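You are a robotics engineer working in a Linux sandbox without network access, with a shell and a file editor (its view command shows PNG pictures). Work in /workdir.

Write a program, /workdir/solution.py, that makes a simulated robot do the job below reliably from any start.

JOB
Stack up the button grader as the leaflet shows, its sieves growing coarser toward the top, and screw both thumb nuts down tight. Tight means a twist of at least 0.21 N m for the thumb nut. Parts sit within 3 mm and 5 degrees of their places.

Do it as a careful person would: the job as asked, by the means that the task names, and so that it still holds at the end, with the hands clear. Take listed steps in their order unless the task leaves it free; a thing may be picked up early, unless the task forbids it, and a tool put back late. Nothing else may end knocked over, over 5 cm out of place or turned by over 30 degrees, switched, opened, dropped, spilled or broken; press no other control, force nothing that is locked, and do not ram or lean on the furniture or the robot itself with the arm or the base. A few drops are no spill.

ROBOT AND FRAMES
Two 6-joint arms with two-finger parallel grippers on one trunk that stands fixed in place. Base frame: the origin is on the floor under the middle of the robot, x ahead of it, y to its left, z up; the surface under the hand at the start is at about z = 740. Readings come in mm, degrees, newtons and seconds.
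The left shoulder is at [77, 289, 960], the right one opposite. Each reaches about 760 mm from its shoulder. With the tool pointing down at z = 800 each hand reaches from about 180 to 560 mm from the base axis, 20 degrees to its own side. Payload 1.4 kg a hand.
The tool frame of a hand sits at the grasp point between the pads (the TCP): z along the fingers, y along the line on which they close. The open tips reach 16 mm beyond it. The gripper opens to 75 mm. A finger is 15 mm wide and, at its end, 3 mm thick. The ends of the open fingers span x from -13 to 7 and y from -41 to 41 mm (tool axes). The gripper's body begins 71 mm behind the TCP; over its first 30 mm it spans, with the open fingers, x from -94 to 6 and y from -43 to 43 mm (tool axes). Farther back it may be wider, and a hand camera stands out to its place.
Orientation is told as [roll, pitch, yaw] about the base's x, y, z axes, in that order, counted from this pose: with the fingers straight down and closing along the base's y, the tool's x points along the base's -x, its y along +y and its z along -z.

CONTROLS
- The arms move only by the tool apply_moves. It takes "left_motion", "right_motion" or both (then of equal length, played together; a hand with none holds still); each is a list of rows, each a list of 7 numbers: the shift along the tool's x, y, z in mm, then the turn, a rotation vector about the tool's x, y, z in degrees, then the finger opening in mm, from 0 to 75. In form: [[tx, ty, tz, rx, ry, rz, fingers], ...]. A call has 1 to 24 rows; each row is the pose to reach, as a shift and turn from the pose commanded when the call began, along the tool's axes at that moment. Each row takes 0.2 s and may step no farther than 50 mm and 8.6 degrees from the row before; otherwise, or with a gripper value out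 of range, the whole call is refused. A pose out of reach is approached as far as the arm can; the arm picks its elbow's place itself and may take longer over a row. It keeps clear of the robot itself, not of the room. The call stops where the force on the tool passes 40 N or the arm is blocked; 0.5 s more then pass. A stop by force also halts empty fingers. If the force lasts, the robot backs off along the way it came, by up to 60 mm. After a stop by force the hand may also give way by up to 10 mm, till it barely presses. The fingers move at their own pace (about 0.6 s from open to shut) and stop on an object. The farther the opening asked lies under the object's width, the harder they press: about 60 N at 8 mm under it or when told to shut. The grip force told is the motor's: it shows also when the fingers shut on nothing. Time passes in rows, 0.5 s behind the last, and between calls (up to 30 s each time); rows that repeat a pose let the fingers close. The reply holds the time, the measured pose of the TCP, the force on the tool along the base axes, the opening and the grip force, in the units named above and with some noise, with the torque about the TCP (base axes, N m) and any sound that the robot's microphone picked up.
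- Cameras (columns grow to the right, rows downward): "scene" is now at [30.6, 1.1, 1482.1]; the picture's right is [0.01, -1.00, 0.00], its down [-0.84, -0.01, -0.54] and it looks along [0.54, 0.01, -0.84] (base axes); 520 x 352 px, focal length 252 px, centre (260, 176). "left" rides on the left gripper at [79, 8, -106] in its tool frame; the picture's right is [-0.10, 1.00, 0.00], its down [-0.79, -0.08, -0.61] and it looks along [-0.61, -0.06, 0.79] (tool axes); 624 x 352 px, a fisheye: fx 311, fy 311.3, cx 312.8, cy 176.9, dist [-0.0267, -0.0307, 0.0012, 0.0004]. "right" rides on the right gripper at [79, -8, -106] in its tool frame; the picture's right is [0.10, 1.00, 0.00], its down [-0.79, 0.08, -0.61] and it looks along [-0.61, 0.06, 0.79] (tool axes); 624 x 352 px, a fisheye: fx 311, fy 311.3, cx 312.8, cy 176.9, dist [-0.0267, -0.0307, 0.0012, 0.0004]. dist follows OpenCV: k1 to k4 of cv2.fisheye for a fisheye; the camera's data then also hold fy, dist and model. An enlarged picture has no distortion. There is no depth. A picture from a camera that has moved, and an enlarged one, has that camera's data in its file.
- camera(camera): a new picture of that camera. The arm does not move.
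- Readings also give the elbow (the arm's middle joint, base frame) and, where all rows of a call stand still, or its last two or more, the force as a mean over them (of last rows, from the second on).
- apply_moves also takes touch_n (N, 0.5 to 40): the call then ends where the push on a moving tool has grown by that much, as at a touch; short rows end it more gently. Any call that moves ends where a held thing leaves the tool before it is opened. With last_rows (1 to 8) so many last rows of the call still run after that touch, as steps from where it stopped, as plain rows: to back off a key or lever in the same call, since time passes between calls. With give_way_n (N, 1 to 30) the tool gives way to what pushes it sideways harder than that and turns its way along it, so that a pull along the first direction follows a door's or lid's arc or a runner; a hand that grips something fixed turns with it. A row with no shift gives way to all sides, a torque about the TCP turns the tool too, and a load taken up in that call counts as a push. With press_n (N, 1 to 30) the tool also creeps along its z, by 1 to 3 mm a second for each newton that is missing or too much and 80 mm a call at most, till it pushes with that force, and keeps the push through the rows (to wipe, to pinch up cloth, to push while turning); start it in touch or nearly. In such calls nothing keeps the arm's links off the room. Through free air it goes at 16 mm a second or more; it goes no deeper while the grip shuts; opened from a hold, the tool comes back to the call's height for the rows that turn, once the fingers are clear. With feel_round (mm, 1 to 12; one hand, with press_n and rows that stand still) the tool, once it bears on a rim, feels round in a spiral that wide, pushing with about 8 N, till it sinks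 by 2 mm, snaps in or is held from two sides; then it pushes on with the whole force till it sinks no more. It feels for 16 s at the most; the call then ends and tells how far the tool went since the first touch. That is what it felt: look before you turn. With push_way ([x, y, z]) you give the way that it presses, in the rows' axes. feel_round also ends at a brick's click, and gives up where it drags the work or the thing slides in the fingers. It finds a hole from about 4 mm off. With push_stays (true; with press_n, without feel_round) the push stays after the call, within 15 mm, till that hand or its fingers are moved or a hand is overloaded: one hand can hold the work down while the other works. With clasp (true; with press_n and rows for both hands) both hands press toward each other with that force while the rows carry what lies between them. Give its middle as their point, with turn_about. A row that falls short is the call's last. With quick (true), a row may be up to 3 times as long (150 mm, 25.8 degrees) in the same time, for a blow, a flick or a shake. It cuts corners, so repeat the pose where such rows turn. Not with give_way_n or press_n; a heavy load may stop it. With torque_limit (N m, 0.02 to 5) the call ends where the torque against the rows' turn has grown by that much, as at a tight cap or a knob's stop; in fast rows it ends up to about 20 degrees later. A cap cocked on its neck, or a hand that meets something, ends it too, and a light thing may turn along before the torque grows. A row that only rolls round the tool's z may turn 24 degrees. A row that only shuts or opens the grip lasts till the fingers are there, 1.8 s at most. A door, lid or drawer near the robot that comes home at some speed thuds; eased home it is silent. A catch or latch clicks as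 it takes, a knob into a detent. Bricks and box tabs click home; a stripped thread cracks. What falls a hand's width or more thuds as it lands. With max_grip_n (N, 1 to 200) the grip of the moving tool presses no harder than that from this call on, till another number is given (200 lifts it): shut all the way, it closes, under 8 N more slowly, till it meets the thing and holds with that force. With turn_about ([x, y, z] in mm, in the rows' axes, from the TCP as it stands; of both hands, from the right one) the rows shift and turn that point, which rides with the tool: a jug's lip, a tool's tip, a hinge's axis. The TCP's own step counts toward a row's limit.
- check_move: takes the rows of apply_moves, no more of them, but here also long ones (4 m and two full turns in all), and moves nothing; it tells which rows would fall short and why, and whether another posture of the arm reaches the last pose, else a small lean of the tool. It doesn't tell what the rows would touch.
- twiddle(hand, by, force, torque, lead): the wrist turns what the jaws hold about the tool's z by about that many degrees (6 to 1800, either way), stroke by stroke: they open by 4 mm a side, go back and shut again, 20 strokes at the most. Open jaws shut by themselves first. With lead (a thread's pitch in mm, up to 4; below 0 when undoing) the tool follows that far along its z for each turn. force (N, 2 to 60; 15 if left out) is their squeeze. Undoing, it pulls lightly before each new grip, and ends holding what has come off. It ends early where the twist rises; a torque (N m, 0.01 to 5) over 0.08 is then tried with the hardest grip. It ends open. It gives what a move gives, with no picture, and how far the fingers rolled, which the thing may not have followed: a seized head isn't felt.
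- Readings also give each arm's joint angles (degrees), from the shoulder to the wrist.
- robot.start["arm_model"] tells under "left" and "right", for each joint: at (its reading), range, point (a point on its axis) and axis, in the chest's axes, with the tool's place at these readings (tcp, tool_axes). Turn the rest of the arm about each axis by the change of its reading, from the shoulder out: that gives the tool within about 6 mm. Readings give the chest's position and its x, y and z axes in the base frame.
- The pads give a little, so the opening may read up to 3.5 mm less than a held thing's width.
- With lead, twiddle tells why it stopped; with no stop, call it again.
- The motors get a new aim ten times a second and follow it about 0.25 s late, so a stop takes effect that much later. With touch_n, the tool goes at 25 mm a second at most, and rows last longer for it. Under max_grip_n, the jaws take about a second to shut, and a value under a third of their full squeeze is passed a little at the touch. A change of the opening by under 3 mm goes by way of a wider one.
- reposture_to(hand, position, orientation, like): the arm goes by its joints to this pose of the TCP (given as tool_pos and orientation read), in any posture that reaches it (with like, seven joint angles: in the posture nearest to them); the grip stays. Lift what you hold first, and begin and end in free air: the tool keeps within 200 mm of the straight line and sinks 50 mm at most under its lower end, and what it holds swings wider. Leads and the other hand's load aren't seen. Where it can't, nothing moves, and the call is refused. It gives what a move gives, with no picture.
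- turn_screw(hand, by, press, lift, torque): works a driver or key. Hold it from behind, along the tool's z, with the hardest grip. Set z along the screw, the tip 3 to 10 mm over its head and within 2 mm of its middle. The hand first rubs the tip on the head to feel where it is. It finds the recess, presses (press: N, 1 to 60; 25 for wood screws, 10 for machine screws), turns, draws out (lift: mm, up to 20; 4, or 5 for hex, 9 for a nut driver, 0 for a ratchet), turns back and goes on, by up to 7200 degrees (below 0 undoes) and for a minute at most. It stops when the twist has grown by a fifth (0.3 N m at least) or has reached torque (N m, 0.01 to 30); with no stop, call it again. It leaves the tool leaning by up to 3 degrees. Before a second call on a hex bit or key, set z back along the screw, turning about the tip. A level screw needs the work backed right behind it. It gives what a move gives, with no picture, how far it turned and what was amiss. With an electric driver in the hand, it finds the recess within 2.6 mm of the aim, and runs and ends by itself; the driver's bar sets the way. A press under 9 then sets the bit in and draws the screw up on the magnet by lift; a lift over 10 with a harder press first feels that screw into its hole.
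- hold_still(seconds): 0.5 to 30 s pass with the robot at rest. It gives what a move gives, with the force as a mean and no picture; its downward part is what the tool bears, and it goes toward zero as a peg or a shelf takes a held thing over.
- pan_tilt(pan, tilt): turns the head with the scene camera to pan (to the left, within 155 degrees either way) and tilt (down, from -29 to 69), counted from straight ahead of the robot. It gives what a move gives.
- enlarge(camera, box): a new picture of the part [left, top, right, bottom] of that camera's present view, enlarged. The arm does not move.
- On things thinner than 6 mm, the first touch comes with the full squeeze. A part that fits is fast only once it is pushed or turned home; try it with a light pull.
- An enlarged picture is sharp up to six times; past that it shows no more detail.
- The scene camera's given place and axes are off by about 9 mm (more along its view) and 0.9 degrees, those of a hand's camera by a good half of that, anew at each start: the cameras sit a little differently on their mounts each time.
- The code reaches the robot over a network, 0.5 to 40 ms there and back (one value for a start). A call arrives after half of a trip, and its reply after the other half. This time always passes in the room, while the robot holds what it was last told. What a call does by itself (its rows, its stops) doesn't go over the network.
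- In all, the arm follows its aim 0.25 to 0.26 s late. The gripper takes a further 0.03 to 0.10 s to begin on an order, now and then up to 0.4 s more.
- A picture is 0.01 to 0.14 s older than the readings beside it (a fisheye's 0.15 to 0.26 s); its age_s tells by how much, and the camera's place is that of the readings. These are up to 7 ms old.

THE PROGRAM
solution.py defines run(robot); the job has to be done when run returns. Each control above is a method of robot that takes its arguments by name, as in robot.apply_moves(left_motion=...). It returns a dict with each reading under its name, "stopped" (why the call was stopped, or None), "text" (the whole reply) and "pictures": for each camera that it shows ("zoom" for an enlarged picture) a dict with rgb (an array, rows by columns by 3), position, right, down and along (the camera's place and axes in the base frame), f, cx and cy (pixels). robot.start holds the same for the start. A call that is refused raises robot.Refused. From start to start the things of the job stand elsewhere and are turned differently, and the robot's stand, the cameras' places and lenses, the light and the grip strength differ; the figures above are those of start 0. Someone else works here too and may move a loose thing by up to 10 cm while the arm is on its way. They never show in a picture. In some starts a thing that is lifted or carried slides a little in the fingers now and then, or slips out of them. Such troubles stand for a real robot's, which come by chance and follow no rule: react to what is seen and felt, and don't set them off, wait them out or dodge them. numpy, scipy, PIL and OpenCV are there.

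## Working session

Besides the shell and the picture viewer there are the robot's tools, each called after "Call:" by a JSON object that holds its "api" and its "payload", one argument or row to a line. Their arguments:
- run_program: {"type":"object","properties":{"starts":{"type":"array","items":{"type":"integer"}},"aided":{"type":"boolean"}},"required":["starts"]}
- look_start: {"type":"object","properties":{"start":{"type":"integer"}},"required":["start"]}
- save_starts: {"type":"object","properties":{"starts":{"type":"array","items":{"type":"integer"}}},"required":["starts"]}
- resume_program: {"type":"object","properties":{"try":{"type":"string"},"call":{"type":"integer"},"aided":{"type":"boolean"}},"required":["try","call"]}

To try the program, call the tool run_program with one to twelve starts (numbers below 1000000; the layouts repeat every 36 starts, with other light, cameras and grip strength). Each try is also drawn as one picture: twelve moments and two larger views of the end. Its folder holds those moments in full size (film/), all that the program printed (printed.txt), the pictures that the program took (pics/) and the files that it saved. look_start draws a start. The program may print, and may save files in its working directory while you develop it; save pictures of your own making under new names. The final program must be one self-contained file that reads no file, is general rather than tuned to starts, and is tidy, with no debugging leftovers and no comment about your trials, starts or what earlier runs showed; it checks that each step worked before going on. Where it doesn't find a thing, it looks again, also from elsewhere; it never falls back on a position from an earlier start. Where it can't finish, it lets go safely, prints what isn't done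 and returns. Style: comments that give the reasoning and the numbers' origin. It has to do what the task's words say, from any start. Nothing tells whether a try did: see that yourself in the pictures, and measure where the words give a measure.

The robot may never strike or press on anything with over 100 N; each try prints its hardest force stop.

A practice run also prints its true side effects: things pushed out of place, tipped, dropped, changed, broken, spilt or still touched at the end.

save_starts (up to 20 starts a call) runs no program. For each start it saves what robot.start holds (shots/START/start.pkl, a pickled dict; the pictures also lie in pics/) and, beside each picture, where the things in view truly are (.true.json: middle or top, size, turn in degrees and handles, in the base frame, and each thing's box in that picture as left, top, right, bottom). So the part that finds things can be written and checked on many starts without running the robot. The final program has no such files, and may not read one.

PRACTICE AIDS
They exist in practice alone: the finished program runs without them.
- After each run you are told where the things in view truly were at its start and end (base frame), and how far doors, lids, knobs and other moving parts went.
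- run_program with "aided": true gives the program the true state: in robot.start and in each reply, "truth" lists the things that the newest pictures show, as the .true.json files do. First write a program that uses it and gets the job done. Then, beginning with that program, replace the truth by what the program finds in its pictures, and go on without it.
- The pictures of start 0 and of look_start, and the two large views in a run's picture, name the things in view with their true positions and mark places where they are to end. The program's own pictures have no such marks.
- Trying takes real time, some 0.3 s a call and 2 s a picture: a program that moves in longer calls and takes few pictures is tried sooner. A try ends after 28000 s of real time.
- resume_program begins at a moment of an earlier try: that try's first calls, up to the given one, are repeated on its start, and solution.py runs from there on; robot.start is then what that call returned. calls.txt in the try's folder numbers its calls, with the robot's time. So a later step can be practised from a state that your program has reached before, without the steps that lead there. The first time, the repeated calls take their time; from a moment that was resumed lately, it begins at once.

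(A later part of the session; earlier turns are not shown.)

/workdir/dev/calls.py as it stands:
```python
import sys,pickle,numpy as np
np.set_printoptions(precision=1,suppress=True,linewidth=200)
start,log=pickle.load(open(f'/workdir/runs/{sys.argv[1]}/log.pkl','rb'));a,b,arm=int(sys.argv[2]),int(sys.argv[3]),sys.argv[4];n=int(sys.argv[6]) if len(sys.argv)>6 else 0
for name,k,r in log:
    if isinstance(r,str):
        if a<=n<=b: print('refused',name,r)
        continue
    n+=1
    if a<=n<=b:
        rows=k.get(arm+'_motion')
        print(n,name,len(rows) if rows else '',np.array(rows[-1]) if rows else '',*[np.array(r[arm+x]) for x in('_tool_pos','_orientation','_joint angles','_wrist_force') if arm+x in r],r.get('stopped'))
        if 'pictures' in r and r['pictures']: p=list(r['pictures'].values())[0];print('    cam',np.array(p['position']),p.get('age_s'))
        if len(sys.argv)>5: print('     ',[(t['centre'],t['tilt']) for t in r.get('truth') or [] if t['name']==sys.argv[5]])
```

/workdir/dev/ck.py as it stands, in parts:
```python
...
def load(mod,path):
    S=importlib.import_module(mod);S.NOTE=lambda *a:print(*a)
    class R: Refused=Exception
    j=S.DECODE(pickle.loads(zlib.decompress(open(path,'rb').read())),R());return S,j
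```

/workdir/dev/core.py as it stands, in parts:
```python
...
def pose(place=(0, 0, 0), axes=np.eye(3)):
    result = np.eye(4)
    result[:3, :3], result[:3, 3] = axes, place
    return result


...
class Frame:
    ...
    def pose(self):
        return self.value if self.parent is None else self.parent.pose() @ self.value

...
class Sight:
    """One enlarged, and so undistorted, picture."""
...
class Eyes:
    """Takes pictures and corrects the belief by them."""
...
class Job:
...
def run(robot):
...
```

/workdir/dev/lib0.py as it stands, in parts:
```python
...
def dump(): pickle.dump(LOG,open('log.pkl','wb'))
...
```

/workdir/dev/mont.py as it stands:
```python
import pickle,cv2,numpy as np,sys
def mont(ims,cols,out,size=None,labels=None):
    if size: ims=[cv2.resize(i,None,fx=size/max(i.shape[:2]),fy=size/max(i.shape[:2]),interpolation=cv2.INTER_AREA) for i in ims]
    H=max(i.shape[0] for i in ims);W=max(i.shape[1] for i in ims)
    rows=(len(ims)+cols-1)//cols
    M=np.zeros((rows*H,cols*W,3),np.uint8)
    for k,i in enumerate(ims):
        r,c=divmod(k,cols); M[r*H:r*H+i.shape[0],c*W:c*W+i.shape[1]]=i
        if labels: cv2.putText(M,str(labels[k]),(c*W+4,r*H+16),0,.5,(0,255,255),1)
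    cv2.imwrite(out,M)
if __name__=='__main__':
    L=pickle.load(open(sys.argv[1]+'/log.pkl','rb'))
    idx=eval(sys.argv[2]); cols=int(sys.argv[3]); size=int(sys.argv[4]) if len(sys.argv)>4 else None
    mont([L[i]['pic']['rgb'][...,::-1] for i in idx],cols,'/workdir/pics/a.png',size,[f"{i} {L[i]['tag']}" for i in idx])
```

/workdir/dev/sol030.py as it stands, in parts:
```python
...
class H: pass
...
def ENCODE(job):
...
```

```bash
cd /workdir/dev; sed -n 330,601p src/50_job.py
```

```text
    def straighten(self, seating, below):
        """Pressing a tier home shears the stack by the play of all its joints, up to 4 mm.

        So the tier is eased off its seat again, and with it the stack is drawn back upright.
        """
        aim = np.zeros(2)
        for _ in range(4):
            if length(seating.miss()[:2]) > 1.2:
                aim -= seating.miss()[:2] / 2
                seating.arm.go(seating.goal(*aim, 0.7), free=False)
                self.look_at_stack(seating.arm, seating.part, below)
                NOTE('straightened', aim, seating.miss()); TRUTH(self, [self.base, seating.part, below])

    def set_in(self, arm, seat):
        """Bring the held part over its seat on the base, set it in and leave it there."""
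        part, grip = arm.held, self.leaving(arm, self.base.pose() @ seat)
        NOTE('place heading', grip.heading, grip.cost)
        if grip.arm is None:
            raise Trouble(f'the {part.name} cannot be seated as it is held')
        seat = seat @ spin(grip.heading - yaw_of(self.base.pose() @ seat))
        seating = Seating(arm, self.base, seat)
        below = max((other for other in self.stack if other.seated), default=self.base,
                    key=lambda other: other.level - length(other.value[:2, 3] - seat[:2, 3]))
        self.come(grip, seating.goal(0, 0, 0))
        self.look_at_grader(arm, part)
        self.enter(seating, below)
        if part in self.tiers:
            self.straighten(seating, below)
        play = [1, 1, 0] if part in self.tiers else 0       # the rods centre all other parts
        seen = self.release(arm, self.base, seat @ pose(play * seating.miss()),
                            [0.6, 0.6, 1.0, 1.2, 1.2, 0.5])
        miss = seating.miss()
        NOTE('SEATED', part.name, miss, OFFSETS(self))
        # A nut is fast on its thread by now; whether it comes down is watched later on.
        if seen and part.shape is not NUT and (miss[2] > SEATED + 0.5 or length(miss[:2]) > 2.5):
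            raise Trouble(f'the {part.name} does not sit right')
        part.put(self.base, seat @ pose(play * miss),
                 [0.4, 0.4, 0.4 if part.shape is NUT else 0.1, 0.1, 0.1, 0.3])
        part.seated = True

    def fit(self, part):
        """Bring a part to its seat from wherever it is."""
        self.stand_up(part)
        holder = next((arm for arm in self.arms if arm.held is part), None)
        if holder:
            seat = min(self.planner.free_seats(part),
                       key=lambda seat: self.leaving(holder, self.base.pose() @ seat).cost)
            return self.set_in(holder, seat)
        grip, seat = self.planner.fitting(part, part.pose())
        if grip.cost > 2 * AWKWARD:
            self.relay(part, [self.base.pose()], grip.cost)
            grip, seat = self.planner.fitting(part, part.pose())
        if grip.arm is None:
            raise Trouble(f'no hand can bring the {part.name} to its seat')
        self.pick(part, grip)
        self.set_in(grip.arm, seat)

    # ---- making room

    def drag(self, rod, step):
        """Slide the bare base over the table by a rod."""
        grip, handling = self.planner.rod_grip(rod, step), BASE.handling
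        NOTE('DRAG', rod, step, grip.cost, grip.arm and (grip.arm.name, round(tilt_of(grip.hold @ pose(axes=DOWN))), grip[3:]))
        if grip.arm is None:
            raise Trouble('no hand can take the base by its rod')
        arm = grip.arm

        def grasp(height=0):
            foot = faced(self.base.pose() @ pose([rod, 0, 0]), [grip.heading])[0]
            return backed(foot @ grip.hold, height, grip.slant)

        arm.opening = handling.width + handling.play
        self.come(grip, grasp())
        self.look_at_grader(arm)
        arm.go(grasp(30))
        self.look(arm, self.base)
        arm.land(grasp(), 24, 2.5)
        arm.take('rod', handling.width, handling.squeeze)
        start, self.base.known = arm.pose(), False
        # The base takes some 5 N to slide, and the arm would trail by 15 mm for that.
        arm.drive([shifted(start, share * step) for share in np.linspace(0, 1, 24)],
                  force=5 * unit(step), free=False)
        NOTE('dragged', gap(start, arm.pose()), arm.reply[arm.name + '_wrist_force'], NUTS())
        arm.go(arm.pose(), free=False)
        arm.way_out = backed(arm.pose(), grip.rise, grip.slant)
        arm.grip(handling.width + handling.play)
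        arm.leave()

    def prepare(self, drags=2):
        """While the base is still bare, mend all that would be out of reach later on."""
        for part in self.stack:
            self.stand_up(part)
        drag = self.planner.best_drag() if drags else None
        sites = [self.base.pose(), *(drag[2] if drag else [])]
        for part in self.planner.in_the_way(sites) if drag else []:
            self.relay(part, sites)
        for part in self.stack:
            with self.planner.rehearsal(sites[-1], part):
                cost = self.planner.fitting(part, part.pose())[0].cost
            NOTE('rehearsed', part.name, cost)
            if cost > AWKWARD:
                self.relay(part, sites, cost)
        if drag:
            self.drag(*drag[:2])
            self.prepare(drags - 1)

    # ---- the nuts

    def clearance(self, nut):
        """How far a nut still stands above its collar."""
        collar = min((part for part in self.stack if part.shape is COLLAR),
                     key=lambda part: length(part.value[:3, 3] - nut.value[:3, 3]))
        return nut.value[2, 3] - collar.value[2, 3] - COLLAR.height

    def watch(self, wrench):
        """The strokes may have nudged the base, and the pads may have slipped on the nut."""
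        self.base.loosen(sliding(0.4, 0.25))
        wrench.nut.loosen([0, 0, 0.12, 0, 0, 0])
        before = self.clearance(wrench.nut)
        seen = self.look(wrench.arm, wrench.nut)
        NOTE('watch', SEEN(seen), before, self.clearance(wrench.nut)); TRUTH(self, [wrench.nut, self.base])

    def reach(self, nut):
        """Bring an open hand round a nut that is on its rod."""
        self.locate()
        grip, ends = self.room.best_sweep(nut.pose())
        NOTE('SWEEP', grip.cost, grip.arm and (grip.arm.name, round(tilt_of(grip.hold @ pose(axes=DOWN))), grip[3:]), ends)
        if grip.arm is None:
            raise Trouble('no hand can turn a thumb nut where it is')
        wrench = Wrench(nut, grip, ends)
        grip.arm.opening = NUT.handling.width + NUT.handling.play
        self.come(grip, wrench.goal(grip.heading))
        self.look_at_grader(grip.arm, nut)
        grip.arm.sink(wrench.goal(grip.heading), 24)
        self.watch(wrench)
        return wrench

    def run_down(self, nut):
        """Spin a nut down till it is half a millimetre above its collar, and no farther.

        The rods stand outside the lid's rim, so a nut that is tightened alone tips the bar over
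        that rim and lifts its other end seven times as far.
        """
        wrench, turned = self.reach(nut), 0
        for _ in range(90):
            angle = min(wrench.high - wrench.low, (self.clearance(nut) - 0.5) / THREAD * 360)
            if angle < 15:
                return wrench.leave()
            self.idle[self.nuts.index(nut)] += wrench.stroke(angle, 50, 20)
            wrench.let_go()
            turned += angle
            if turned > 280:
                wrench.swing(wrench.grip.heading)
                self.watch(wrench)
                turned = 0
        raise Trouble('a thumb nut does not come down its thread')

    def wring(self, wrench, swing):
        """One firm stroke in small steps, which ends as soon as the nut is tight.

        What the arm read while it spun the nut freely is its own friction, and does not count.
        """
        idle, twists = max(0.1, np.median(self.idle[self.nuts.index(wrench.nut)] or [0])), []
        for moment in wrench.stroke(swing, 8, 45):
            twists.append(moment - idle)
            if twists[-1] >= TWIST or sum(twists[-3:]) >= 3 * MEAN_TWIST:
                self.tight.append(wrench.nut)
                break
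        wrench.arm.go(wrench.arm.pose(), free=False)    # the wrist has wound up by some degrees
        wrench.let_go()
        NOTE('TWIST', np.array(twists[-3:]), 'idle', idle, self.clearance(wrench.nut))

    def tighten(self):
        """Turn the nuts by turns, a third of a turn at a time, till both are tight.

        Tightening one nut only ever adds to the load on the other.
        """
        for nut in self.nuts * 8:
            if nut not in self.tight:
                wrench = self.reach(nut)
                swing = min(wrench.high - wrench.low, 120)
                for _ in range(round(120 / swing)):
                    if nut not in self.tight:
                        self.wring(wrench, swing)
                wrench.leave()
        if len(self.tight) < 2:
            raise Trouble('a thumb nut does not get tight')

    # ---- the whole

    def recover(self, keep):
        """After a mishap: get the hands free, and unless told to keep it, put down any load."""
        for arm in self.arms:
            part = arm.held
            if part and not arm.spans(part.shape.handling.width):
                arm.held, part.known = None, False
                part.put(None, levelled(part.pose()), np.zeros(6))
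            if not arm.held and arm.opening == 0:
                arm.grip(min(75, max(arm.width, 15) + 14))
            arm.leave()
            if arm.held and (part.maybe_fallen or not keep):
                self.locate()
                self.put_aside(arm)

    def persist(self, step, *arguments):
        """Do a step, and after a mishap do it again from whatever state that has left.

        If mishaps go on, the part is taken anew, and the base is measured anew.
        """
        self.room.shunned = []
        for attempt in range(7):
            try:
                if attempt:
                    self.recover(keep=attempt % 2)
                if attempt in (2, 5):
                    self.base.known = False
                return step(*arguments)
            except (Trouble, self.robot.Refused) as mishap:
                print(f'Mishap: {mishap}.')
                self.room.shunned += [self.aim] if self.aim else []
                NOTE('TROUBLE', mishap); CHECKPOINT(self)
        raise Trouble('the same step has failed seven times')

    def do(self):
        if self.scene is None:
            self.persist(self.begin)
            for arm in self.arms:
                self.persist(self.calibrate, arm)
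            CHECKPOINT(self)
        if not self.stack[0].seated:
            self.persist(self.prepare)
        for part in self.stack:
            if not part.seated:
                CHECKPOINT(self)
                self.persist(self.fit, part)
            if part.shape is NUT and self.clearance(part) > 1:
                self.persist(self.run_down, part)
        CHECKPOINT(self)
        self.persist(self.tighten)

    def withdraw(self):
        """Whatever has happened, leave nothing in the hands and the hands beside the table."""
        for _ in range(3):
            with suppress(Trouble, self.robot.Refused):
                self.recover(keep=False)
                for arm in self.arms:
                    self.park(arm)
                return

    def undone(self):
        """What is not done, with a last look from the head at whether the stack stands."""
        faults = [f'the {part.name} is not in place' for part in self.stack if not part.seated]
        faults += ['a thumb nut is not tight' for nut in self.nuts if nut not in self.tight]
        if not faults:
            found = self.eyes.study(self.eyes.shoot(self.scene, self.eyes.around([self.base], 10)))
            NOTE('last look', SEEN(found))
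            if sum(found.values()) < len(found) / 2:
                faults.append('the grader does not look as it should')
        return faults


def run(robot):
    job = JOB(robot)
    try:
        job.do()
    except Trouble as trouble:
        print(f'Giving up: {trouble}.')
    finally:
        job.withdraw()
    faults = job.undone()
    print(f"Not done: {'; '.join(faults)}." if faults else 'The grader is stacked up and tight.')
```

```bash
cd /workdir/dev; cat harness.py x_drop.py build.sh v.sh fits.py snap.py ck.py
```

```text
# ============================== development harness (never part of the final program)
import os, pickle, time, traceback, sys
np.set_printoptions(precision=2, suppress=True, linewidth=200)
class H: pass
H.n = 0; H.log = []; H.truth = None; H.pic = 0; H.out = None; H.t = 0; H.job = None; H.dir = '.'
def NOTE(*a):
    if H.out is None: H.out = open(H.dir + '/notes.txt', 'w')
    print(f'[{H.n} {H.t:.0f}s]', *[round(float(x), 2) if isinstance(x, (float, np.floating)) else x for x in a], file=H.out, flush=True)
TN = {'base': 'grader base', 'lid': 'grader lid'}
def TRUTH(job, only=None):
    if not H.truth: return
    out = []
    for p in job.parts:
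        if not p.known or (only and p not in only): continue
        c = carry(p.pose(), [[0, 0, p.shape.height / 2]])[0]
        ts = [t for t in H.truth if t['name'] == TN.get(p.name, p.name)]
        if not ts: continue
        t = min(ts, key=lambda t: length(np.array(t['centre']) - c)); d = c - t['centre']
        out.append(f"{p.name[:4]}({d[0]:.1f},{d[1]:.1f},{d[2]:.1f}" + (f" t{t['tilt']}" if t.get('tilt') else '') + ')')
    NOTE('  err', ' '.join(out))
def SEEN(d): return ' '.join(p.name[:4] + ('' if v else '!') for p, v in d.items())
def OFFSETS(job):
    T = {t['name']: np.array(t['centre'][:2]) for t in H.truth or []}
    return ' '.join(f"{p.name[:2]}{T[TN.get(p.name, p.name)] - T['grader base']}" for p in job.tiers if p.parent is job.base and TN.get(p.name, p.name) in T and 'grader base' in T)
def LIES(fits):
    best = {}
    for sc, sh, _ in fits: k = round(tilt_of(sh.lie)); best[k] = max(best.get(k, 0), round(float(sc), 2))
    return best
def OWN(m, seat): return np.r_[m[:3] @ seat[:3, :3], m[3:] @ seat[:3, :3]]
def LOST(job):
    for n in {TN.get(p.name, p.name) for p in job.parts if not p.known}:
        NOTE('  lost', n, [(t['centre'], t.get('tilt'), t.get('yaw')) for t in H.truth or [] if t['name'] == n])
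def NUTS():
    if not H.truth: return ''
    return ' '.join(f"{t['name'][:3]}({t['centre'][0]:.0f},{t['centre'][1]:.0f},{t['centre'][2]:.0f} y{t['yaw']:.0f} t{t['tilt']})" for t in H.truth if t['name'] in ('thumb nut', 'collar', 'grader base') and t['centre'][2] > 800)
class Spy:
    def __init__(s, robot): s.r = robot; s.start = robot.start; s.Refused = robot.Refused
    def __getattr__(s, name):
        if name.startswith('__') or name == 'r': raise AttributeError(name)
        def f(**k):
            try: r = getattr(s.r, name)(**k)
            except s.r.Refused as e:
                NOTE('REFUSED', name, e); H.log.append((name, k, str(e))); raise
            H.n += 1; H.t = r.get('t', H.t)
            if r.get('truth'): H.truth = r['truth']
            if 'pictures' in r and r['pictures']:
                H.rgb = list(r['pictures'].values())[0]['rgb']; H.pic += 1
            for ln in r.get('text', '').split('\n'):
                if name not in ('enlarge', 'camera') and not ln.startswith(('t:', 'left_', 'right_', 'chest', 'head pan', 'left joints', 'right joints', 'stops so far')) and ln.strip(): NOTE('  TEXT', ln[:300])
            H.log.append((name, k, r)); return r
        return f
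import io, base64, zlib
RESUME = None
def _consts():
    c = {'BASE': BASE, 'LID': LID, 'BAR': BAR, 'COLLAR': COLLAR, 'NUT': NUT}
    c.update({f'F{s.colour}{k}': s for u in FALLEN.values() for k, s in enumerate(u)})
    c.update({f'T{k}': e[1] for k, e in enumerate(STACK[:5])}); return c
def ENCODE(job):
    ids = {id(v): k for k, v in _consts().items()}
    for a in job.arms:
        if hasattr(a, 'reply'): a.reply = {k: v for k, v in a.reply.items() if k != 'pictures'}
    seen = {}
    def enc(o):
        if isinstance(o, Spy): return ('@', 'robot')
        if id(o) in ids: return ('@', ids[id(o)])
        if isinstance(o, (list, tuple)): return ('L' if isinstance(o, list) else 'T', [enc(x) for x in o]) if o is not job.parts else ('P', 0)
        if globals().get(type(o).__name__) is type(o) and hasattr(o, '__dict__'):
            if id(o) in seen: return ('R', id(o))
            seen[id(o)] = 1
            return ('O', id(o), type(o).__name__, {k: enc(v) for k, v in o.__dict__.items()})
        return ('V', o)
    return enc(job), [id(p) for p in job.parts], H.n, H.pic
def CHECKPOINT(job):
    data = ENCODE(job)
    open(f'{H.dir}/ck_{H.n}.bin', 'wb').write(zlib.compress(pickle.dumps(data))); NOTE('CHECKPOINT', H.n)
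def JOB(robot):
    if not RESUME: return Job(robot)
    return DECODE(pickle.loads(zlib.decompress(base64.b64decode(RESUME))), robot)
def DECODE(blob, robot):
    data, pids, H.n0, H.pic = blob
    objs, parts, c = {}, [], dict(_consts(), robot=robot)
    def dec(e):
        k = e[0]
        if k == '@': return c[e[1]]
        if k == 'P': return parts
        if k in 'LT': return (list if k == 'L' else tuple)(dec(x) for x in e[1])
        if k == 'R': return objs[e[1]]
        if k == 'O':
            o = objs[e[1]] = object.__new__(globals()[e[2]])
            for n, v in e[3].items(): o.__dict__[n] = dec(v)
            return o
        return e[1]
    job = dec(data); parts += [objs[i] for i in pids]
    for p in parts: vars(p).setdefault('maybe_fallen', False)
    for a in job.arms: a.hand.shape = gripper(max(a.width, 0.))
    H.n = H.n0
    return job
_absorb = Eyes.absorb
def absorb(self, sight, things, *a):
    sc = _absorb(self, sight, things, *a)
    sight.count = getattr(sight, 'count', 0) + 1
    NOTE(f'  fit p{H.pic}.{sight.count} {sight.camera.name} f={sight.focal:.0f}', ' '.join(f"{getattr(t, 'name', 'hand')[:4]}={v:.2f}" for t, v in sc.items()))
    im = np.clip(sight.image, 0, 255).astype(np.uint8)[..., ::-1].copy()
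    for l in self.outlines(sight, things):
        if not len(l.pixels): continue
        l.search(l.fine)
        for u, b, t, o in zip(l.pixels, l.border, l.trust, l.offsets):
            cv2.circle(im, (int(u[0] * 16), int(u[1] * 16)), 20, ((0, 255, 0) if b else (255, 255, 0)) if t > 0 and abs(o) < .7 * l.fine else (0, 0, 255), -1, cv2.LINE_AA, 4)
    os.makedirs(H.dir + '/fit', exist_ok=True); cv2.imwrite(f'{H.dir}/fit/{H.pic}.{sight.count}.jpg', im)
    return sc
Eyes.absorb = absorb
_run = run
def run(robot):
    t0 = time.process_time()
    try: _run(Spy(robot))
    except Exception: NOTE(traceback.format_exc()); print(traceback.format_exc()[-600:])
    finally:
        NOTE('cpu', time.process_time() - t0, 'pictures', H.pic)
        if H.dir == '.': pickle.dump((robot.start, H.log), open('log.pkl', 'wb'))

_fit = Job.fit
DICE = np.random.default_rng(5)
def fit(self, part):
    if part.shape in FALLEN and not getattr(part, 'dropped', 0):
        part.dropped = 1
        self.locate(part)
        up = part.shape; dice = np.random.default_rng(int(abs(part.pose()[0, 3]) * 1000))
        grip = cheapest(self.room.best_end(a, part, hold_pose(up.handling, 50), part.pose()) for a in self.arms)
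        if grip.cost < 3:
            self.pick(part, grip); arm = grip.arm
            lie = FALLEN[up][0] if up is COLLAR or dice.random() < .55 else FALLEN[up][2]
            part.shape = lie; part.maybe_fallen = True
            part.put(arm.hand, part.value @ spin(180) @ inverse(lie.lie), SLIDE)
            spots = self.planner.spots(part, [self.base.pose()])[:300]
            for _ in range(400):
                place = faced(spots[dice.integers(len(spots))], [dice.uniform(0, 360)])[0]
                if self.leaving(arm, place).cost < 2.5: break
            else: place = None
            if place is not None:
                NOTE('XDROP', part.name, round(tilt_of(lie.lie)), place[:2, 3], yaw_of(place))
                if dice.random() < .5:
                    self.set_down(arm, place)
                    if part.known and dice.random() < .7:      # any yaw, anywhere
                        for _ in range(30):
                            place = faced(spots[dice.integers(len(spots))], [dice.uniform(0, 360)])[0]
                            g = self.room.best_grip(part, [part.pose(), place], rough=True)
                            if g.cost < 2.5:
                                NOTE('XMOVE', place[:2, 3], yaw_of(place)); self.pick(part, g); self.set_down(g.arm, place); break
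                else:
                    g = self.leaving(arm, place); self.come(g, place @ g.hold)
                    h = dice.uniform(10, 50); NOTE('XFALL', h)
                    arm.go(raised(place @ g.hold, h)); arm.grip(50); arm.call('hold_still', seconds=2); arm.leave()
                    arm.held = None
                part.shape, part.known = up, False
                part.put(None, levelled(part.pose()), np.zeros(6))
                NOTE('XDONE')
            else:
                part.shape = up; part.maybe_fallen = False
                part.put(arm.hand, part.value @ lie.lie @ spin(180), SLIDE)
    _fit(self, part)
Job.fit = fit
#!/bin/sh
cd /workdir; cat dev/src/*.py > dev/core.py
if [ "$1" = final ]; then cp dev/core.py solution.py; else cat dev/core.py dev/harness.py $1 > solution.py; fi
python3 -c "import ast;ast.parse(open('/workdir/solution.py').read())" && wc -l solution.py
#!/bin/sh
# usage: v.sh run from to  (notes between two call numbers)
awk -v a=$2 -v b=$3 '{n=substr($1,2)+0; if (n>=a && n<=b) print}' /workdir/runs/$1/notes.txt | grep -v "${4:-  fit p}" | grep -v "joints allow" | sed 's/np.float64//g' | cut -c1-${5:-170}
import sys,cv2
from mont import mont
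d=sys.argv[1];ids=sys.argv[2].split(',');cols=int(sys.argv[3]);size=int(sys.argv[4]) if len(sys.argv)>4 else None
mont([cv2.imread(f"{d}/fit/{i if '.' in i else i+'.1'}.jpg") for i in ids],cols,'/workdir/pics/a.png',size,ids)
# usage: snap.py module run  -> snaps/run.pkl : state before every hand look
import sys,pickle,os,importlib,zlib
S=importlib.import_module(sys.argv[1]);d='/workdir/runs/'+sys.argv[2]
class Done(BaseException): pass
class Fake:
    class Refused(Exception): pass
    def __init__(s,d): s.start,s.log=pickle.load(open(d+'/log.pkl','rb'));s.i=0
    def __getattr__(s,name):
        def f(**k):
            if s.i>=len(s.log) or s.log[s.i][0]!=name: print('replay ends at',s.i,name); raise Done()
            r=s.log[s.i][2];s.i+=1
            if isinstance(r,str): raise s.Refused(r)
            s.last=r
            return r
        return f
S.H.dir='/workdir/pics/replay'+sys.argv[2];os.makedirs(S.H.dir,exist_ok=True);S.Eyes.absorb=S._absorb;S.CHECKPOINT=lambda j:0
F=Fake(d);out=[];J=[]
_i=S.Job.__init__
def init(self,r): _i(self,r);J.append(self)
S.Job.__init__=init
_s=S.Eyes.study
def study(self,sight,wanted=()):
    j=J[0];keep=j.room.foreign,j.room.floor,j.eyes.table,j.eyes.clear;j.room.foreign=j.room.floor=j.eyes.table=j.eyes.clear=None
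    out.append(dict(pic=S.H.pic,n=S.H.n,job=zlib.compress(pickle.dumps(S.ENCODE(j))),cam=sight.camera.name,picture=F.last['pictures']['zoom'],wanted=[j.parts.index(p) for p in wanted],truth=S.H.truth))
    j.room.foreign,j.room.floor,j.eyes.table,j.eyes.clear=keep
    return _s(self,sight,wanted)
S.Eyes.study=study
try: S.run(Fake.__new__(Fake) if 0 else F)
except Done: pass
os.makedirs('/workdir/snaps',exist_ok=True);pickle.dump(out,open('/workdir/snaps/'+sys.argv[2]+'.pkl','wb'));print(len(out),F.i,len(F.log))
import pickle,zlib,importlib,numpy as np
def load(mod,path):
    S=importlib.import_module(mod);S.NOTE=lambda *a:print(*a)
    class R: Refused=Exception
    j=S.DECODE(pickle.loads(zlib.decompress(open(path,'rb').read())),R());return S,j
```

```bash
cd /workdir; grep -n "XDROP\|XFALL\|XMOVE\|XDONE\|settle\|TROUBLE\|lost\|search: missing" runs/030_start116/notes.txt | sed 's/np.float64//g' | cut -c1-200 | tail -n +13 | head -50
```

```text
25:[22 4s] search: missing []
471:[308 459s] XDROP collar 90 [328.  12.] 120.55
477:[319 480s] XMOVE [ 400. -108.] -102.26
493:[342 511s] XDONE
507:[352 521s] settle collar {0: 0, 90: 0}
521:[353 521s] settle collar {0: 0.61, 90: 0.69}
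522:[353 521s] search: missing []
537:[359 537s] settle collar {0: 0.08, 90: 0.3}
539:[360 539s] TROUBLE the collar is not where it was seen
554:[371 552s] settle collar {0: 0, 90: 0}
568:[372 552s] settle collar {0: 0.5, 90: 0.7}
569:[372 552s] search: missing []
584:[378 568s] settle collar {0: 0.34, 90: 0.63}
592:[384 584s] TROUBLE the collar is not where it was seen
595:[396 600s] settle base {0: 0.84}
609:[397 600s] settle collar {0: 0, 90: 0}
623:[398 600s] settle collar {0: 0.86, 90: 0.71}
624:[398 600s] search: missing []
639:[404 617s] settle collar {0: 0.17, 90: 0.36}
641:[405 620s] TROUBLE the collar is not where it was seen
656:[416 632s] settle collar {0: 0, 90: 0}
670:[417 632s] settle collar {0: 0.52, 90: 0.7}
671:[417 632s] search: missing []
686:[422 643s] settle collar {0: 0.24, 90: 0.26}
688:[423 645s] TROUBLE the collar is not where it was seen
703:[433 653s] settle collar {0: 0, 90: 0}
717:[434 653s] settle collar {0: 0.47, 90: 0.72}
718:[434 653s] search: missing []
733:[440 669s] settle collar {0: 0.44, 90: 0.46}
735:[441 671s] TROUBLE the collar is not where it was seen
738:[452 686s] settle base {0: 0.85}
752:[453 686s] settle collar {0: 0, 90: 0}
766:[454 686s] settle collar {0: 0.63, 90: 0.65}
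767:[454 686s] search: missing []
782:[459 698s] settle collar {0: 0.3, 90: 0.49}
784:[460 700s] TROUBLE the collar is not where it was seen
799:[470 709s] settle collar {0: 0, 90: 0}
813:[471 709s] settle collar {0: 0.64, 90: 0.64}
814:[471 709s] search: missing []
829:[477 725s] settle collar {0: 0.33, 90: 0.43}
831:[478 727s] TROUBLE the collar is not where it was seen
```

```bash
cd /workdir; sed -n 486,522p runs/030_start116/notes.txt | sed 's/np.float64//g' | cut -c1-200; ls runs/030_start116/pics | head -5;  ls runs/030_start116/fit | sort -n | tr '\n' ' ' | cut -c1-1500
```

```text
[331 495s] in hand True [-1.64 -0.02 -0.5  -0.04  0.59  0.08]
[331 495s]   err coll(-13.9,-8.8,0.3 t90)
[336 504s]   fit p94.1 right f=964 coll=0.90
[336 504s]   fit p94.2 right f=964 
[341 510s]   fit p95.1 right f=1126 coll=0.91
[341 510s] released collar True [-1.24  0.48  0.   -0.    0.    0.08]
[341 510s]   err base(-12.5,-9.2,-0.3) coll(-14.1,-6.5,0.0 t90)
[342 511s] XDONE
[352 521s]   fit p102.1 scene f=1180 coll=0.00
[352 521s]   fit p102.2 scene f=1180 coll=0.00
[352 521s]   fit p102.3 scene f=1180 coll=0.00
[352 521s]   fit p102.4 scene f=1180 coll=0.00
[352 521s]   fit p102.5 scene f=1180 coll=0.00
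[352 521s]   fit p102.6 scene f=1180 coll=0.00
[352 521s]   fit p102.7 scene f=1180 coll=0.00
[352 521s]   fit p102.8 scene f=1180 coll=0.00
[352 521s]   fit p102.9 scene f=1180 coll=0.00
[352 521s]   fit p102.10 scene f=1180 coll=0.00
[352 521s]   fit p102.11 scene f=1180 coll=0.00
[352 521s]   fit p102.12 scene f=1180 coll=0.00
[352 521s]   fit p102.13 scene f=1180 coll=0.00
[352 521s] settle collar {0: 0, 90: 0}
[353 521s]   fit p103.1 scene f=1180 coll=0.61
[353 521s]   fit p103.2 scene f=1180 coll=0.48
[353 521s]   fit p103.3 scene f=1180 coll=0.57
[353 521s]   fit p103.4 scene f=1180 coll=0.64
[353 521s]   fit p103.5 scene f=1180 coll=0.64
[353 521s]   fit p103.6 scene f=1180 coll=0.34
[353 521s]   fit p103.7 scene f=1180 coll=0.46
[353 521s]   fit p103.8 scene f=1180 coll=0.49
[353 521s]   fit p103.9 scene f=1180 coll=0.56
[353 521s]   fit p103.10 scene f=1180 coll=0.54
[353 521s]   fit p103.11 scene f=1180 coll=0.72
[353 521s]   fit p103.12 scene f=1180 coll=0.57
[353 521s]   fit p103.13 scene f=1180 coll=0.42
[353 521s] settle collar {0: 0.61, 90: 0.69}
[353 521s] search: missing []
000_left.json
000_left.png
000_right.json
000_right.png
000_scene.json
8.1.jpg 9.1.jpg 10.1.jpg 11.1.jpg 12.1.jpg 13.1.jpg 14.1.jpg 15.1.jpg 16.1.jpg 17.1.jpg 18.1.jpg 19.1.jpg 20.1.jpg 20.2.jpg 20.3.jpg 20.4.jpg 20.5.jpg 21.1.jpg 21.2.jpg 21.3.jpg 22.1.jpg 22.2.jpg 22.3.jpg 23.1.jpg 23.2.jpg 23.3.jpg 24.1.jpg 24.2.jpg 24.3.jpg 24.4.jpg 24.5.jpg 25.1.jpg 25.2.jpg 25.3.jpg 25.4.jpg 26.1.jpg 26.2.jpg 27.1.jpg 27.2.jpg 27.3.jpg 28.1.jpg 29.1.jpg 30.1.jpg 30.2.jpg 31.1.jpg 31.2.jpg 31.3.jpg 32.1.jpg 32.2.jpg 32.3.jpg 32.4.jpg 32.5.jpg 32.6.jpg 32.7.jpg 33.1.jpg 33.2.jpg 33.3.jpg 33.4.jpg 33.5.jpg 33.6.jpg 33.7.jpg 33.8.jpg 33.9.jpg 34.1.jpg 34.2.jpg 34.3.jpg 34.4.jpg 34.5.jpg 34.6.jpg 34.7.jpg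 34.8.jpg 35.1.jpg 35.2.jpg 36.1.jpg 37.1.jpg 38.1.jpg 38.2.jpg 39.1.jpg 39.2.jpg 39.3.jpg 39.4.jpg 39.5.jpg 39.6.jpg 39.7.jpg 40.1.jpg 40.2.jpg 40.3.jpg 41.1.jpg 41.2.jpg 41.3.jpg 42.1.jpg 42.2.jpg 42.3.jpg 42.4.jpg 43.1.jpg 43.2.jpg 43.3.jpg 44.1.jpg 45.1.jpg 45.2.jpg 46.1.jpg 46.2.jpg 46.3.jpg 46.4.jpg 47.1.jpg 47.2.jpg 47.3.jpg 47.4.jpg 47.5.jpg 47.6.jpg 47.7.jpg 48.1.jpg 48.2.jpg 48.3.jpg 48.4.jpg 48.5.jpg 48.6.jpg 48.7.jpg 48.8.jpg 49.1.jpg 49.2.jpg 49.3.jpg 49.4.jpg 49.5.jpg 49.6.jpg 50.1.jpg 50.2.jpg 50.3.jpg 50.4.jpg 50.5.jpg 50.6.jpg 51.1.jpg 51.2.jpg 51.3.jpg 51.4.jpg 51.5.jpg 52.1.jpg 52.2.jpg 52.3.jpg 52.4.jpg 53.1.jpg 53.2.jpg 53.3.jpg 53.4.jpg 53.5.jpg 54.1.jpg 54.2.jpg 55.1.jpg 55.2.jpg 55.3.jpg 55.4.jpg 55.5.jpg 55.6.jpg 55.7.jpg 55.8.jpg 56.1.jpg 56.2.jpg 56.3.jpg 56.4.jpg 56.5.jpg 56.6.jpg 57.1.jpg 57.2.jpg 57.3.jpg 57.4.jpg 57.5.jpg 57.6.jpg
```

```bash
cd /workdir/dev; python3 fits.py ../runs/030_start116 102.1,102.2,103.1,103.11 2 520; ls ../runs/030_start116/pics | wc -l
```

```text
328
```

View /workdir/pics/a.png

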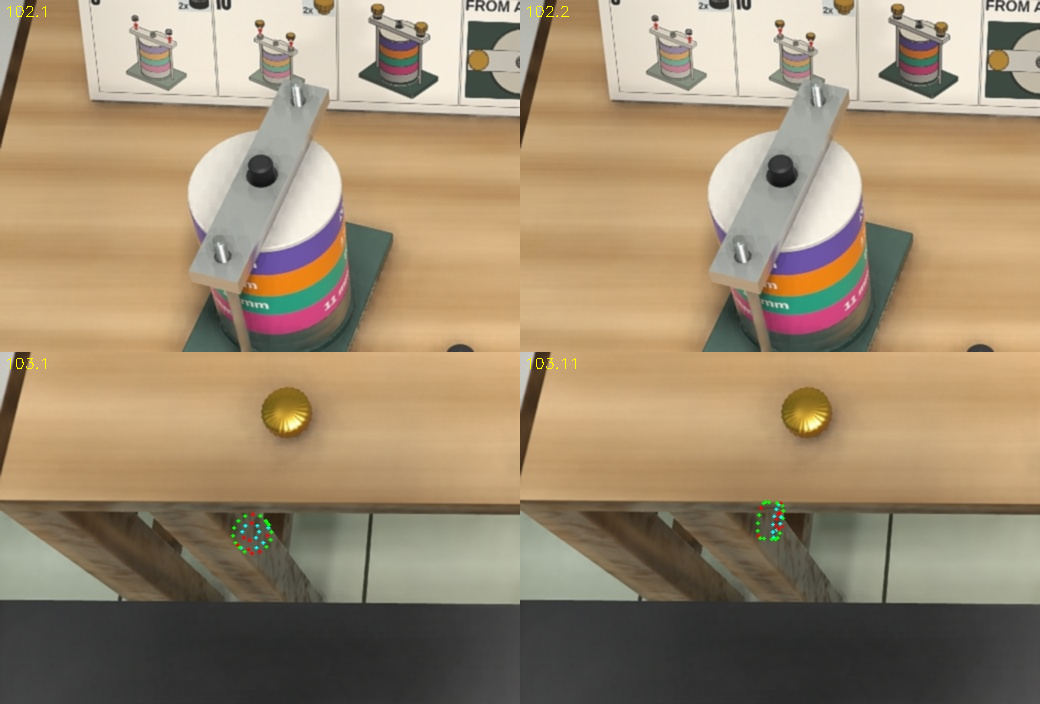

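```bash
cd /workdir/dev; cat > snap2.py <<'EOF'
# usage: snap2.py module run  -> snaps/f_run.pkl : state before every re-find and every settle
import sys,pickle,os,importlib,zlib
S=importlib.import_module(sys.argv[1]);d='/workdir/runs/'+sys.argv[2]
class Done(BaseException): pass
class Fake:
    class Refused(Exception): pass
    def __init__(s,d): s.start,s.log=pickle.load(open(d+'/log.pkl','rb'));s.i=0
    def __getattr__(s,name):
        def f(**k):
            if s.i>=len(s.log) or s.log[s.i][0]!=name: print('replay ends at',s.i,name); raise Done()
            r=s.log[s.i][2];s.i+=1
            if isinstance(r,str): raise s.Refused(r)
            s.last=r
            return r
        return f
S.H.dir='/workdir/pics/replay'+sys.argv[2];os.makedirs(S.H.dir,exist_ok=True);S.Eyes.absorb=S._absorb;S.CHECKPOINT=lambda j:0
F=Fake(d);out=[];J=[]
_i=S.Job.__init__
def init(self,r): _i(self,r);J.append(self)
S.Job.__init__=init
_si=S.Sight.__init__
def si(self,p,c): _si(self,p,c); self.picture=p
S.Sight.__init__=si
_f=S.Eyes.find
def find(self,part,sights):
    j=J[0]
    if part.pose()[2,3]:
        out.append(dict(kind='find',pic=S.H.pic,n=S.H.n,job=zlib.compress(pickle.dumps(S.ENCODE(j))),cam=sights[0].camera.name,pictures=[s.picture for s in sights],part=j.parts.index(part),truth=S.H.truth))
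    return _f(self,part,sights)
S.Eyes.find=find
_s=S.Eyes.settle
def settle(self,part,place,sight):
    j=J[0]
    out.append(dict(kind='settle',pic=S.H.pic,n=S.H.n,job=zlib.compress(pickle.dumps(S.ENCODE(j))),cam=sight.camera.name,picture=sight.picture,part=j.parts.index(part),place=place,truth=S.H.truth))
    return _s(self,part,place,sight)
S.Eyes.settle=settle
try: S.run(F)
except Done: pass
os.makedirs('/workdir/snaps',exist_ok=True);pickle.dump(out,open('/workdir/snaps/f_'+sys.argv[2]+'.pkl','wb'));print(sys.argv[2],len(out),F.i,len(F.log))
EOF
export OMP_NUM_THREADS=1 OPENBLAS_NUM_THREADS=1; grep -h "cpu" ../runs/030_*/notes.txt; df -h /workdir | tail -1
(for r in 111 113 116 124; do python3 snap2.py sol030 030_start$r | tail -1; done) > /tmp/a1.txt 2>&1 &
(for r in 115 119 121 123; do python3 snap2.py sol030 030_start$r | tail -1; done) > /tmp/a2.txt 2>&1 &
for r in 113 119 121 123 124; do echo == $r; grep "XDROP\|XFALL\|XMOVE\|XDONE\|settle\|TROUBLE\|lost" ../runs/030_start$r/notes.txt | tail -n +13 | sed 's/np.float64//g' | cut -c1-110 | awk '/TROUBLE/{t++} t<3' | tail -12; done
```

```text
[1191 1902s] cpu 122.31 pictures 227
[423 617s] cpu 76.75 pictures 134
[1184 1893s] cpu 123.73 pictures 238
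[482 741s] cpu 70.35 pictures 161
[1090 1831s] cpu 149.4 pictures 286
[926 1486s] cpu 128.45 pictures 231
[824 1303s] cpu 97.24 pictures 211
[425 685s] cpu 70.9 pictures 127
/dev/vda        252G   16G   66G  19% /
== 113
[89 159s] TROUBLE the left arm fell short of a pose
[197 307s] TROUBLE the orange sieve is not where it was seen
[208 318s] settle orange sieve {0: 0.87}
[363 548s] XDROP collar 90 [280. -84.] 121.15
[374 569s] XMOVE [352.  12.] 111.94
[397 605s] XDONE
[407 617s] settle collar {0: 0, 90: 0}
[408 617s] settle collar {0: 0.21, 90: 0.24}
[409 617s] settle collar {0: 0.66, 90: 0.68}
== 119
[786 1290s] settle thumb nut {0: 0.93, 90: 0.67, 180: 0.59, 58: 0.69}
[962 1604s] XDROP thumb nut 58 [352. -60.] -142.61
[973 1621s] XDONE
[983 1632s] settle thumb nut {0: 0, 90: 0.97, 180: 0, 58: 0}
[988 1646s] settle thumb nut {0: 0.3, 90: 0.27, 180: 0.25, 58: 0.27}
[989 1651s] TROUBLE the thumb nut is not where it was seen
[999 1660s] settle thumb nut {0: 0, 90: 0.97, 180: 0, 58: 0}
[1004 1674s] settle thumb nut {0: 0.27, 90: 0.2, 180: 0.21, 58: 0.24}
[1005 1679s] TROUBLE the thumb nut is not where it was seen
[1015 1688s] settle base {0: 0.94}
[1016 1688s] settle thumb nut {0: 0, 90: 0.97, 180: 0, 58: 0.97}
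[1021 1703s] settle thumb nut {0: 0.24, 90: 0.21, 180: 0.2, 58: 0.2}
== 121
[613 992s] XMOVE [424. 132.] -29.18
[641 1044s] XDONE
[651 1053s] settle thumb nut {0: 0.49, 90: 0.89, 180: 0.63, 58: 0.64}
[656 1067s] settle thumb nut {0: 0.43, 90: 0.92, 180: 0.49, 58: 0.44}
[692 1143s] settle thumb nut {0: 0.78, 90: 0.62, 180: 0.53, 58: 0.5}
[869 1427s] XDROP thumb nut 90 [400. 156.] 64.95
[880 1448s] XMOVE [352. 180.] 121.04
[902 1477s] XDONE
[912 1486s] settle thumb nut {0: 0, 90: 0.97, 180: 0, 58: 0.97}
[912 1486s] TROUBLE no hand can reach the thumb nut
[912 1486s] TROUBLE no hand can reach the thumb nut
[919 1486s] settle base {0: 0.94}
== 123
[497 774s] settle collar {0: 0.77, 90: 0.65}
[547 846s] XDROP thumb nut 90 [400. -84.] 110.91
[558 867s] XDONE
[568 874s] settle thumb nut {0: 0.61, 90: 0.86, 180: 0.62, 58: 0.77}
[573 889s] settle thumb nut {0: 0.46, 90: 0.93, 180: 0.3, 58: 0.76}
[608 960s] settle thumb nut {0: 0.84, 90: 0.78, 180: 0.59, 58: 0.8}
[789 1271s] XDROP thumb nut 90 [376. -12.] -41.24
[799 1290s] XDONE
[810 1303s] settle thumb nut {0: 0, 90: 0.97, 180: 0, 58: 0.97}
[810 1303s] TROUBLE no hand can reach the thumb nut
[810 1303s] TROUBLE no hand can reach the thumb nut
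[817 1303s] settle base {0: 0.93}
== 124
[332 495s] settle collar {0: 0, 90: 0}
[333 495s] settle collar {0: 0.46, 90: 0.58}
[339 511s] settle collar {0: 0.39, 90: 0.63}
[349 542s] TROUBLE the collar is not where it was seen
[360 553s] settle collar {0: 0, 90: 0}
[361 553s] settle collar {0: 0.34, 90: 0.62}
[367 570s] settle collar {0: 0.18, 90: 0.29}
[368 572s] TROUBLE the collar is not where it was seen
[379 588s] settle base {0: 0.94}
[380 588s] settle collar {0: 0, 90: 0}
[381 588s] settle collar {0: 0.49, 90: 0.61}
[387 604s] settle collar {0: 0.3, 90: 0.62}
```

```bash
cd /workdir; dev/v.sh 030_start113 70 92 | tail -22; echo; dev/v.sh 030_start124 339 350; grep TROUBLE runs/030_start124/notes.txt; sleep 400; cat /tmp/a1.txt /tmp/a2.txt
```

```text
[79 145s] released clamp bar True [-0.45  0.21 -0.    0.    0.   11.83]
[79 145s]   err base(-0.7,5.1,-0.5) clam(-2.3,5.8,-0.0)
[80 147s] rehearsed collar 0.31
[80 147s] rehearsed collar 0.49
[80 147s] rehearsed thumb nut 0.3
[80 147s] rehearsed thumb nut 0.33
[80 147s] CHECKPOINT 80
[80 147s] PICK catch pan 1.21 left 28 ((-120.0), 60, array([ 0., -0., -0.]))
[88 158s]   TEXT left hand out of reach, approached as far as the arm can: row 7 (row 7: the arm would meet the robot's body; short by 4.0 mm and 0.0 degrees)
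[89 159s] TROUBLE the left arm fell short of a pose
[89 159s] CHECKPOINT 89
[90 161s] PICK catch pan 1.57 left 35 ((-56.0), 60, array([ 0., -0., -0.]))

[339 511s] settle collar {0: 0.39, 90: 0.63}
[339 511s]   err coll(-244.7,255.6,-0.0 t90)
[340 514s] relay collar 3.75 1.96 7 (array([376.,  36.]), -75.0)
[340 514s] PICK collar 1.79 left 0 ((2.665324587624329), 60, array([ 0., -0., -0.]))
[349 542s] TROUBLE the collar is not where it was seen
[349 542s] CHECKPOINT 349
[349 542s] TROUBLE the collar is not where it was seen
[368 572s] TROUBLE the collar is not where it was seen
[391 623s] TROUBLE the right arm fell short of a pose
[395 627s] TROUBLE the right arm fell short of a pose
[399 633s] TROUBLE the right arm fell short of a pose
[416 665s] TROUBLE the right arm fell short of a pose
[420 670s] TROUBLE the right arm fell short of a pose
030_start111 29 1191 1191
030_start113 22 423 423
030_start116 44 482 482
030_start115 33 1184 1184
030_start119 57 1090 1090
```

```bash
cd /workdir; dev/v.sh 030_start124 386 426 | cut -c1-220; cd dev; python3 calls.py 030_start124 384 400 right 2>&1 | tail -20 | cut -c1-200; sleep 120; cat /tmp/a1.txt /tmp/a2.txt
```

```text
[387 604s] settle collar {0: 0.3, 90: 0.62}
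[387 604s]   err coll(-275.8,315.3,0.0 t90)
[388 607s] relay collar inf inf 30 None
[390 622s]   TEXT right hand out of reach, approached as far as the arm can: row 2 (row 2: the arm would meet the robot's body; short by 10.0 mm and 1.0 degrees)
[391 623s] TROUBLE the right arm fell short of a pose
[391 623s] CHECKPOINT 391
[394 626s]   TEXT right hand out of reach, approached as far as the arm can: row 2 (row 2: the arm would meet the robot's body; short by 6.0 mm and 0.0 degrees)
[395 627s] TROUBLE the right arm fell short of a pose
[395 627s] CHECKPOINT 395
[398 632s]   TEXT right hand out of reach, approached as far as the arm can: row 1 (row 1: the arm would meet the robot's body; short by 5.0 mm and 0.0 degrees)
[399 633s] TROUBLE the right arm fell short of a pose
[399 633s] CHECKPOINT 399
[411 650s] settle base {0: 0.94}
[411 650s] search: missing []
[411 650s]   err base(5.4,6.6,-0.5) catc(5.6,6.4,-0.4) pink(4.3,6.0,-0.4) teal(5.4,6.6,-0.4) oran(4.7,5.7,-0.4) purp(5.3,5.9,-0.5) lid(5.5,6.3,-0.5) clam(4.4,5.6,-0.5) co
[415 664s]   TEXT right hand out of reach, approached as far as the arm can: row 2 (row 2: the arm would meet the robot's body; short by 13.0 mm and 0.0 degrees)
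[416 665s] TROUBLE the right arm fell short of a pose
[416 665s] CHECKPOINT 416
[419 669s]   TEXT right hand out of reach, approached as far as the arm can: row 1 (row 1: the arm would meet the robot's body; short by 9.0 mm and 1.0 degrees)
[420 670s] TROUBLE the right arm fell short of a pose
[420 670s] CHECKPOINT 420
[425 685s] cpu 70.9 pictures 127
384 apply_moves 7 [-30.1  38.7  41.   -5.   -2.6  -8.1  36. ] [214.5 195.9 829.7] [ -2.2 -44.9 120.3] [ 65.3  42.1   0.   88.7  17.7  56.1 -44.3] [-1.6 -3.3  1. ] None
385 apply_moves 4 [31.8  3.2 18.6 -0.2  0.6  1.2 36. ] [215.8 193.6 800.2] [ -2.3 -45.1 120.4] [ 65.   45.    0.   91.2  12.1  56.  -44.5] [-0.2  0.5  2. ] None
386 hold_still   [215.8 193.5 800.1] [ -2.3 -45.1 120.4] [ 65.   45.    0.   91.2  12.1  56.  -44.5] [-1.  -0.2  1.9] None
387 enlarge   None
    cam [285.4  82.7 818.7] 0.176
388 apply_moves 6 [-47.1  -1.5 -29.3   0.6  -1.5  -0.9  36. ] [212.6 198.1 833.8] [ -1.9 -45.6 120.4] [ 65.4  41.9   0.   88.3  17.8  55.6 -44. ] [ 0.  -0.5 -1.3] None
389 apply_moves 9 [-14.6  -9.3  41.3  -0.5   1.7   1.1  36. ] [200.6 242.9 834.8] [ -1.9 -46.  120.4] [ 68.7  49.2   0.   75.3  21.3  57.  -40.5] [-1.5 -4.8  0.1] None
390 apply_moves 4 [25.5  1.6 23.8  0.1  0.  -0.7 36. ] [199.8 243.1 821.9] [ -1.9 -46.1 120.4] [ 68.8  50.3   0.   76.4  19.   57.1 -40.4] [1.7 0.6 1. ] None
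391 reposture_to   [201.3 242.7 822.8] [ -2.  -46.1 120.4] [ 68.6  50.3   0.   76.4  19.   57.  -40.5] [-0.3  0.6  0.3] None
392 apply_moves 3 [-15.5  -9.5 -19.9   1.5   0.1  -0.6  36. ] [204.6 241.1 832.9] [ -1.8 -45.8 119.9] [ 68.3  49.4   0.   75.4  21.3  57.2 -40.6] [-2.8 -3.8 -3. ] None
393 apply_moves 3 [-4.3  5.6  3.5 -0.5  0.1 -0.7 36. ] [202.  243.  837.1] [ -1.8 -45.5 120.3] [ 68.6  49.3   0.   74.2  22.7  57.4 -40.7] [ 0.  -1.8 -1.3] None
394 apply_moves 4 [41.1  8.7 34.6 -1.   1.1  1.7 36. ] [201.7 244.8 820.4] [ -2.4 -45.6 120.7] [ 68.8  50.9   0.   75.5  19.4  57.6 -40.6] [ 0.9 -0.3  2.5] None
395 reposture_to   [202.9 245.1 821.6] [ -2.7 -45.7 120.8] [ 68.7  50.8   0.   75.5  19.3  57.6 -40.7] [ 0.3 -1.3  0.1] None
396 apply_moves 3 [-10.2   0.4 -18.7  -0.2  -0.3   0.9  36. ] [202.5 239.7 832.6] [ -1.4 -45.3 119.6] [ 68.5  49.2   0.   75.4  21.8  57.4 -40.5] [-0.9 -3.  -1.5] None
397 apply_moves 10 [ 8.4  5.5 13.8 10.3  0.7 11.8 36. ] [199.1 242.6 834.9] [ -0.2 -46.5 103.3] [ 70.7  44.7   0.   85.1   8.4  67.1 -23.8] [ 0.1 -0.5  1. ] None
398 apply_moves 4 [21.6  0.1 21.2  0.   0.1 -0.6 36. ] [198.8 241.5 829.5] [  0.  -46.3 103.1] [ 70.7  45.2   0.   85.4   7.9  67.2 -23.7] [0.1 0.2 2.1] None
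399 reposture_to   [199.6 241.5 830. ] [  0.  -46.3 103.1] [ 70.6  45.2   0.   85.4   8.   67.1 -23.8] [-0.3  1.2 -0.3] None
400 apply_moves 2 [-16.3  -2.   -9.8   0.7  -0.5  -1.1  36. ] [199.1 240.6 832.2] [  0.  -45.8 103.1] [ 70.7  45.    0.   84.9   9.2  67.3 -23.9] [ 1.2  1.8 -3.2] None
030_start111 29 1191 1191
030_start113 22 423 423
030_start116 44 482 482
030_start124 28 425 425
030_start115 33 1184 1184
030_start119 57 1090 1090
030_start121 35 926 926
```

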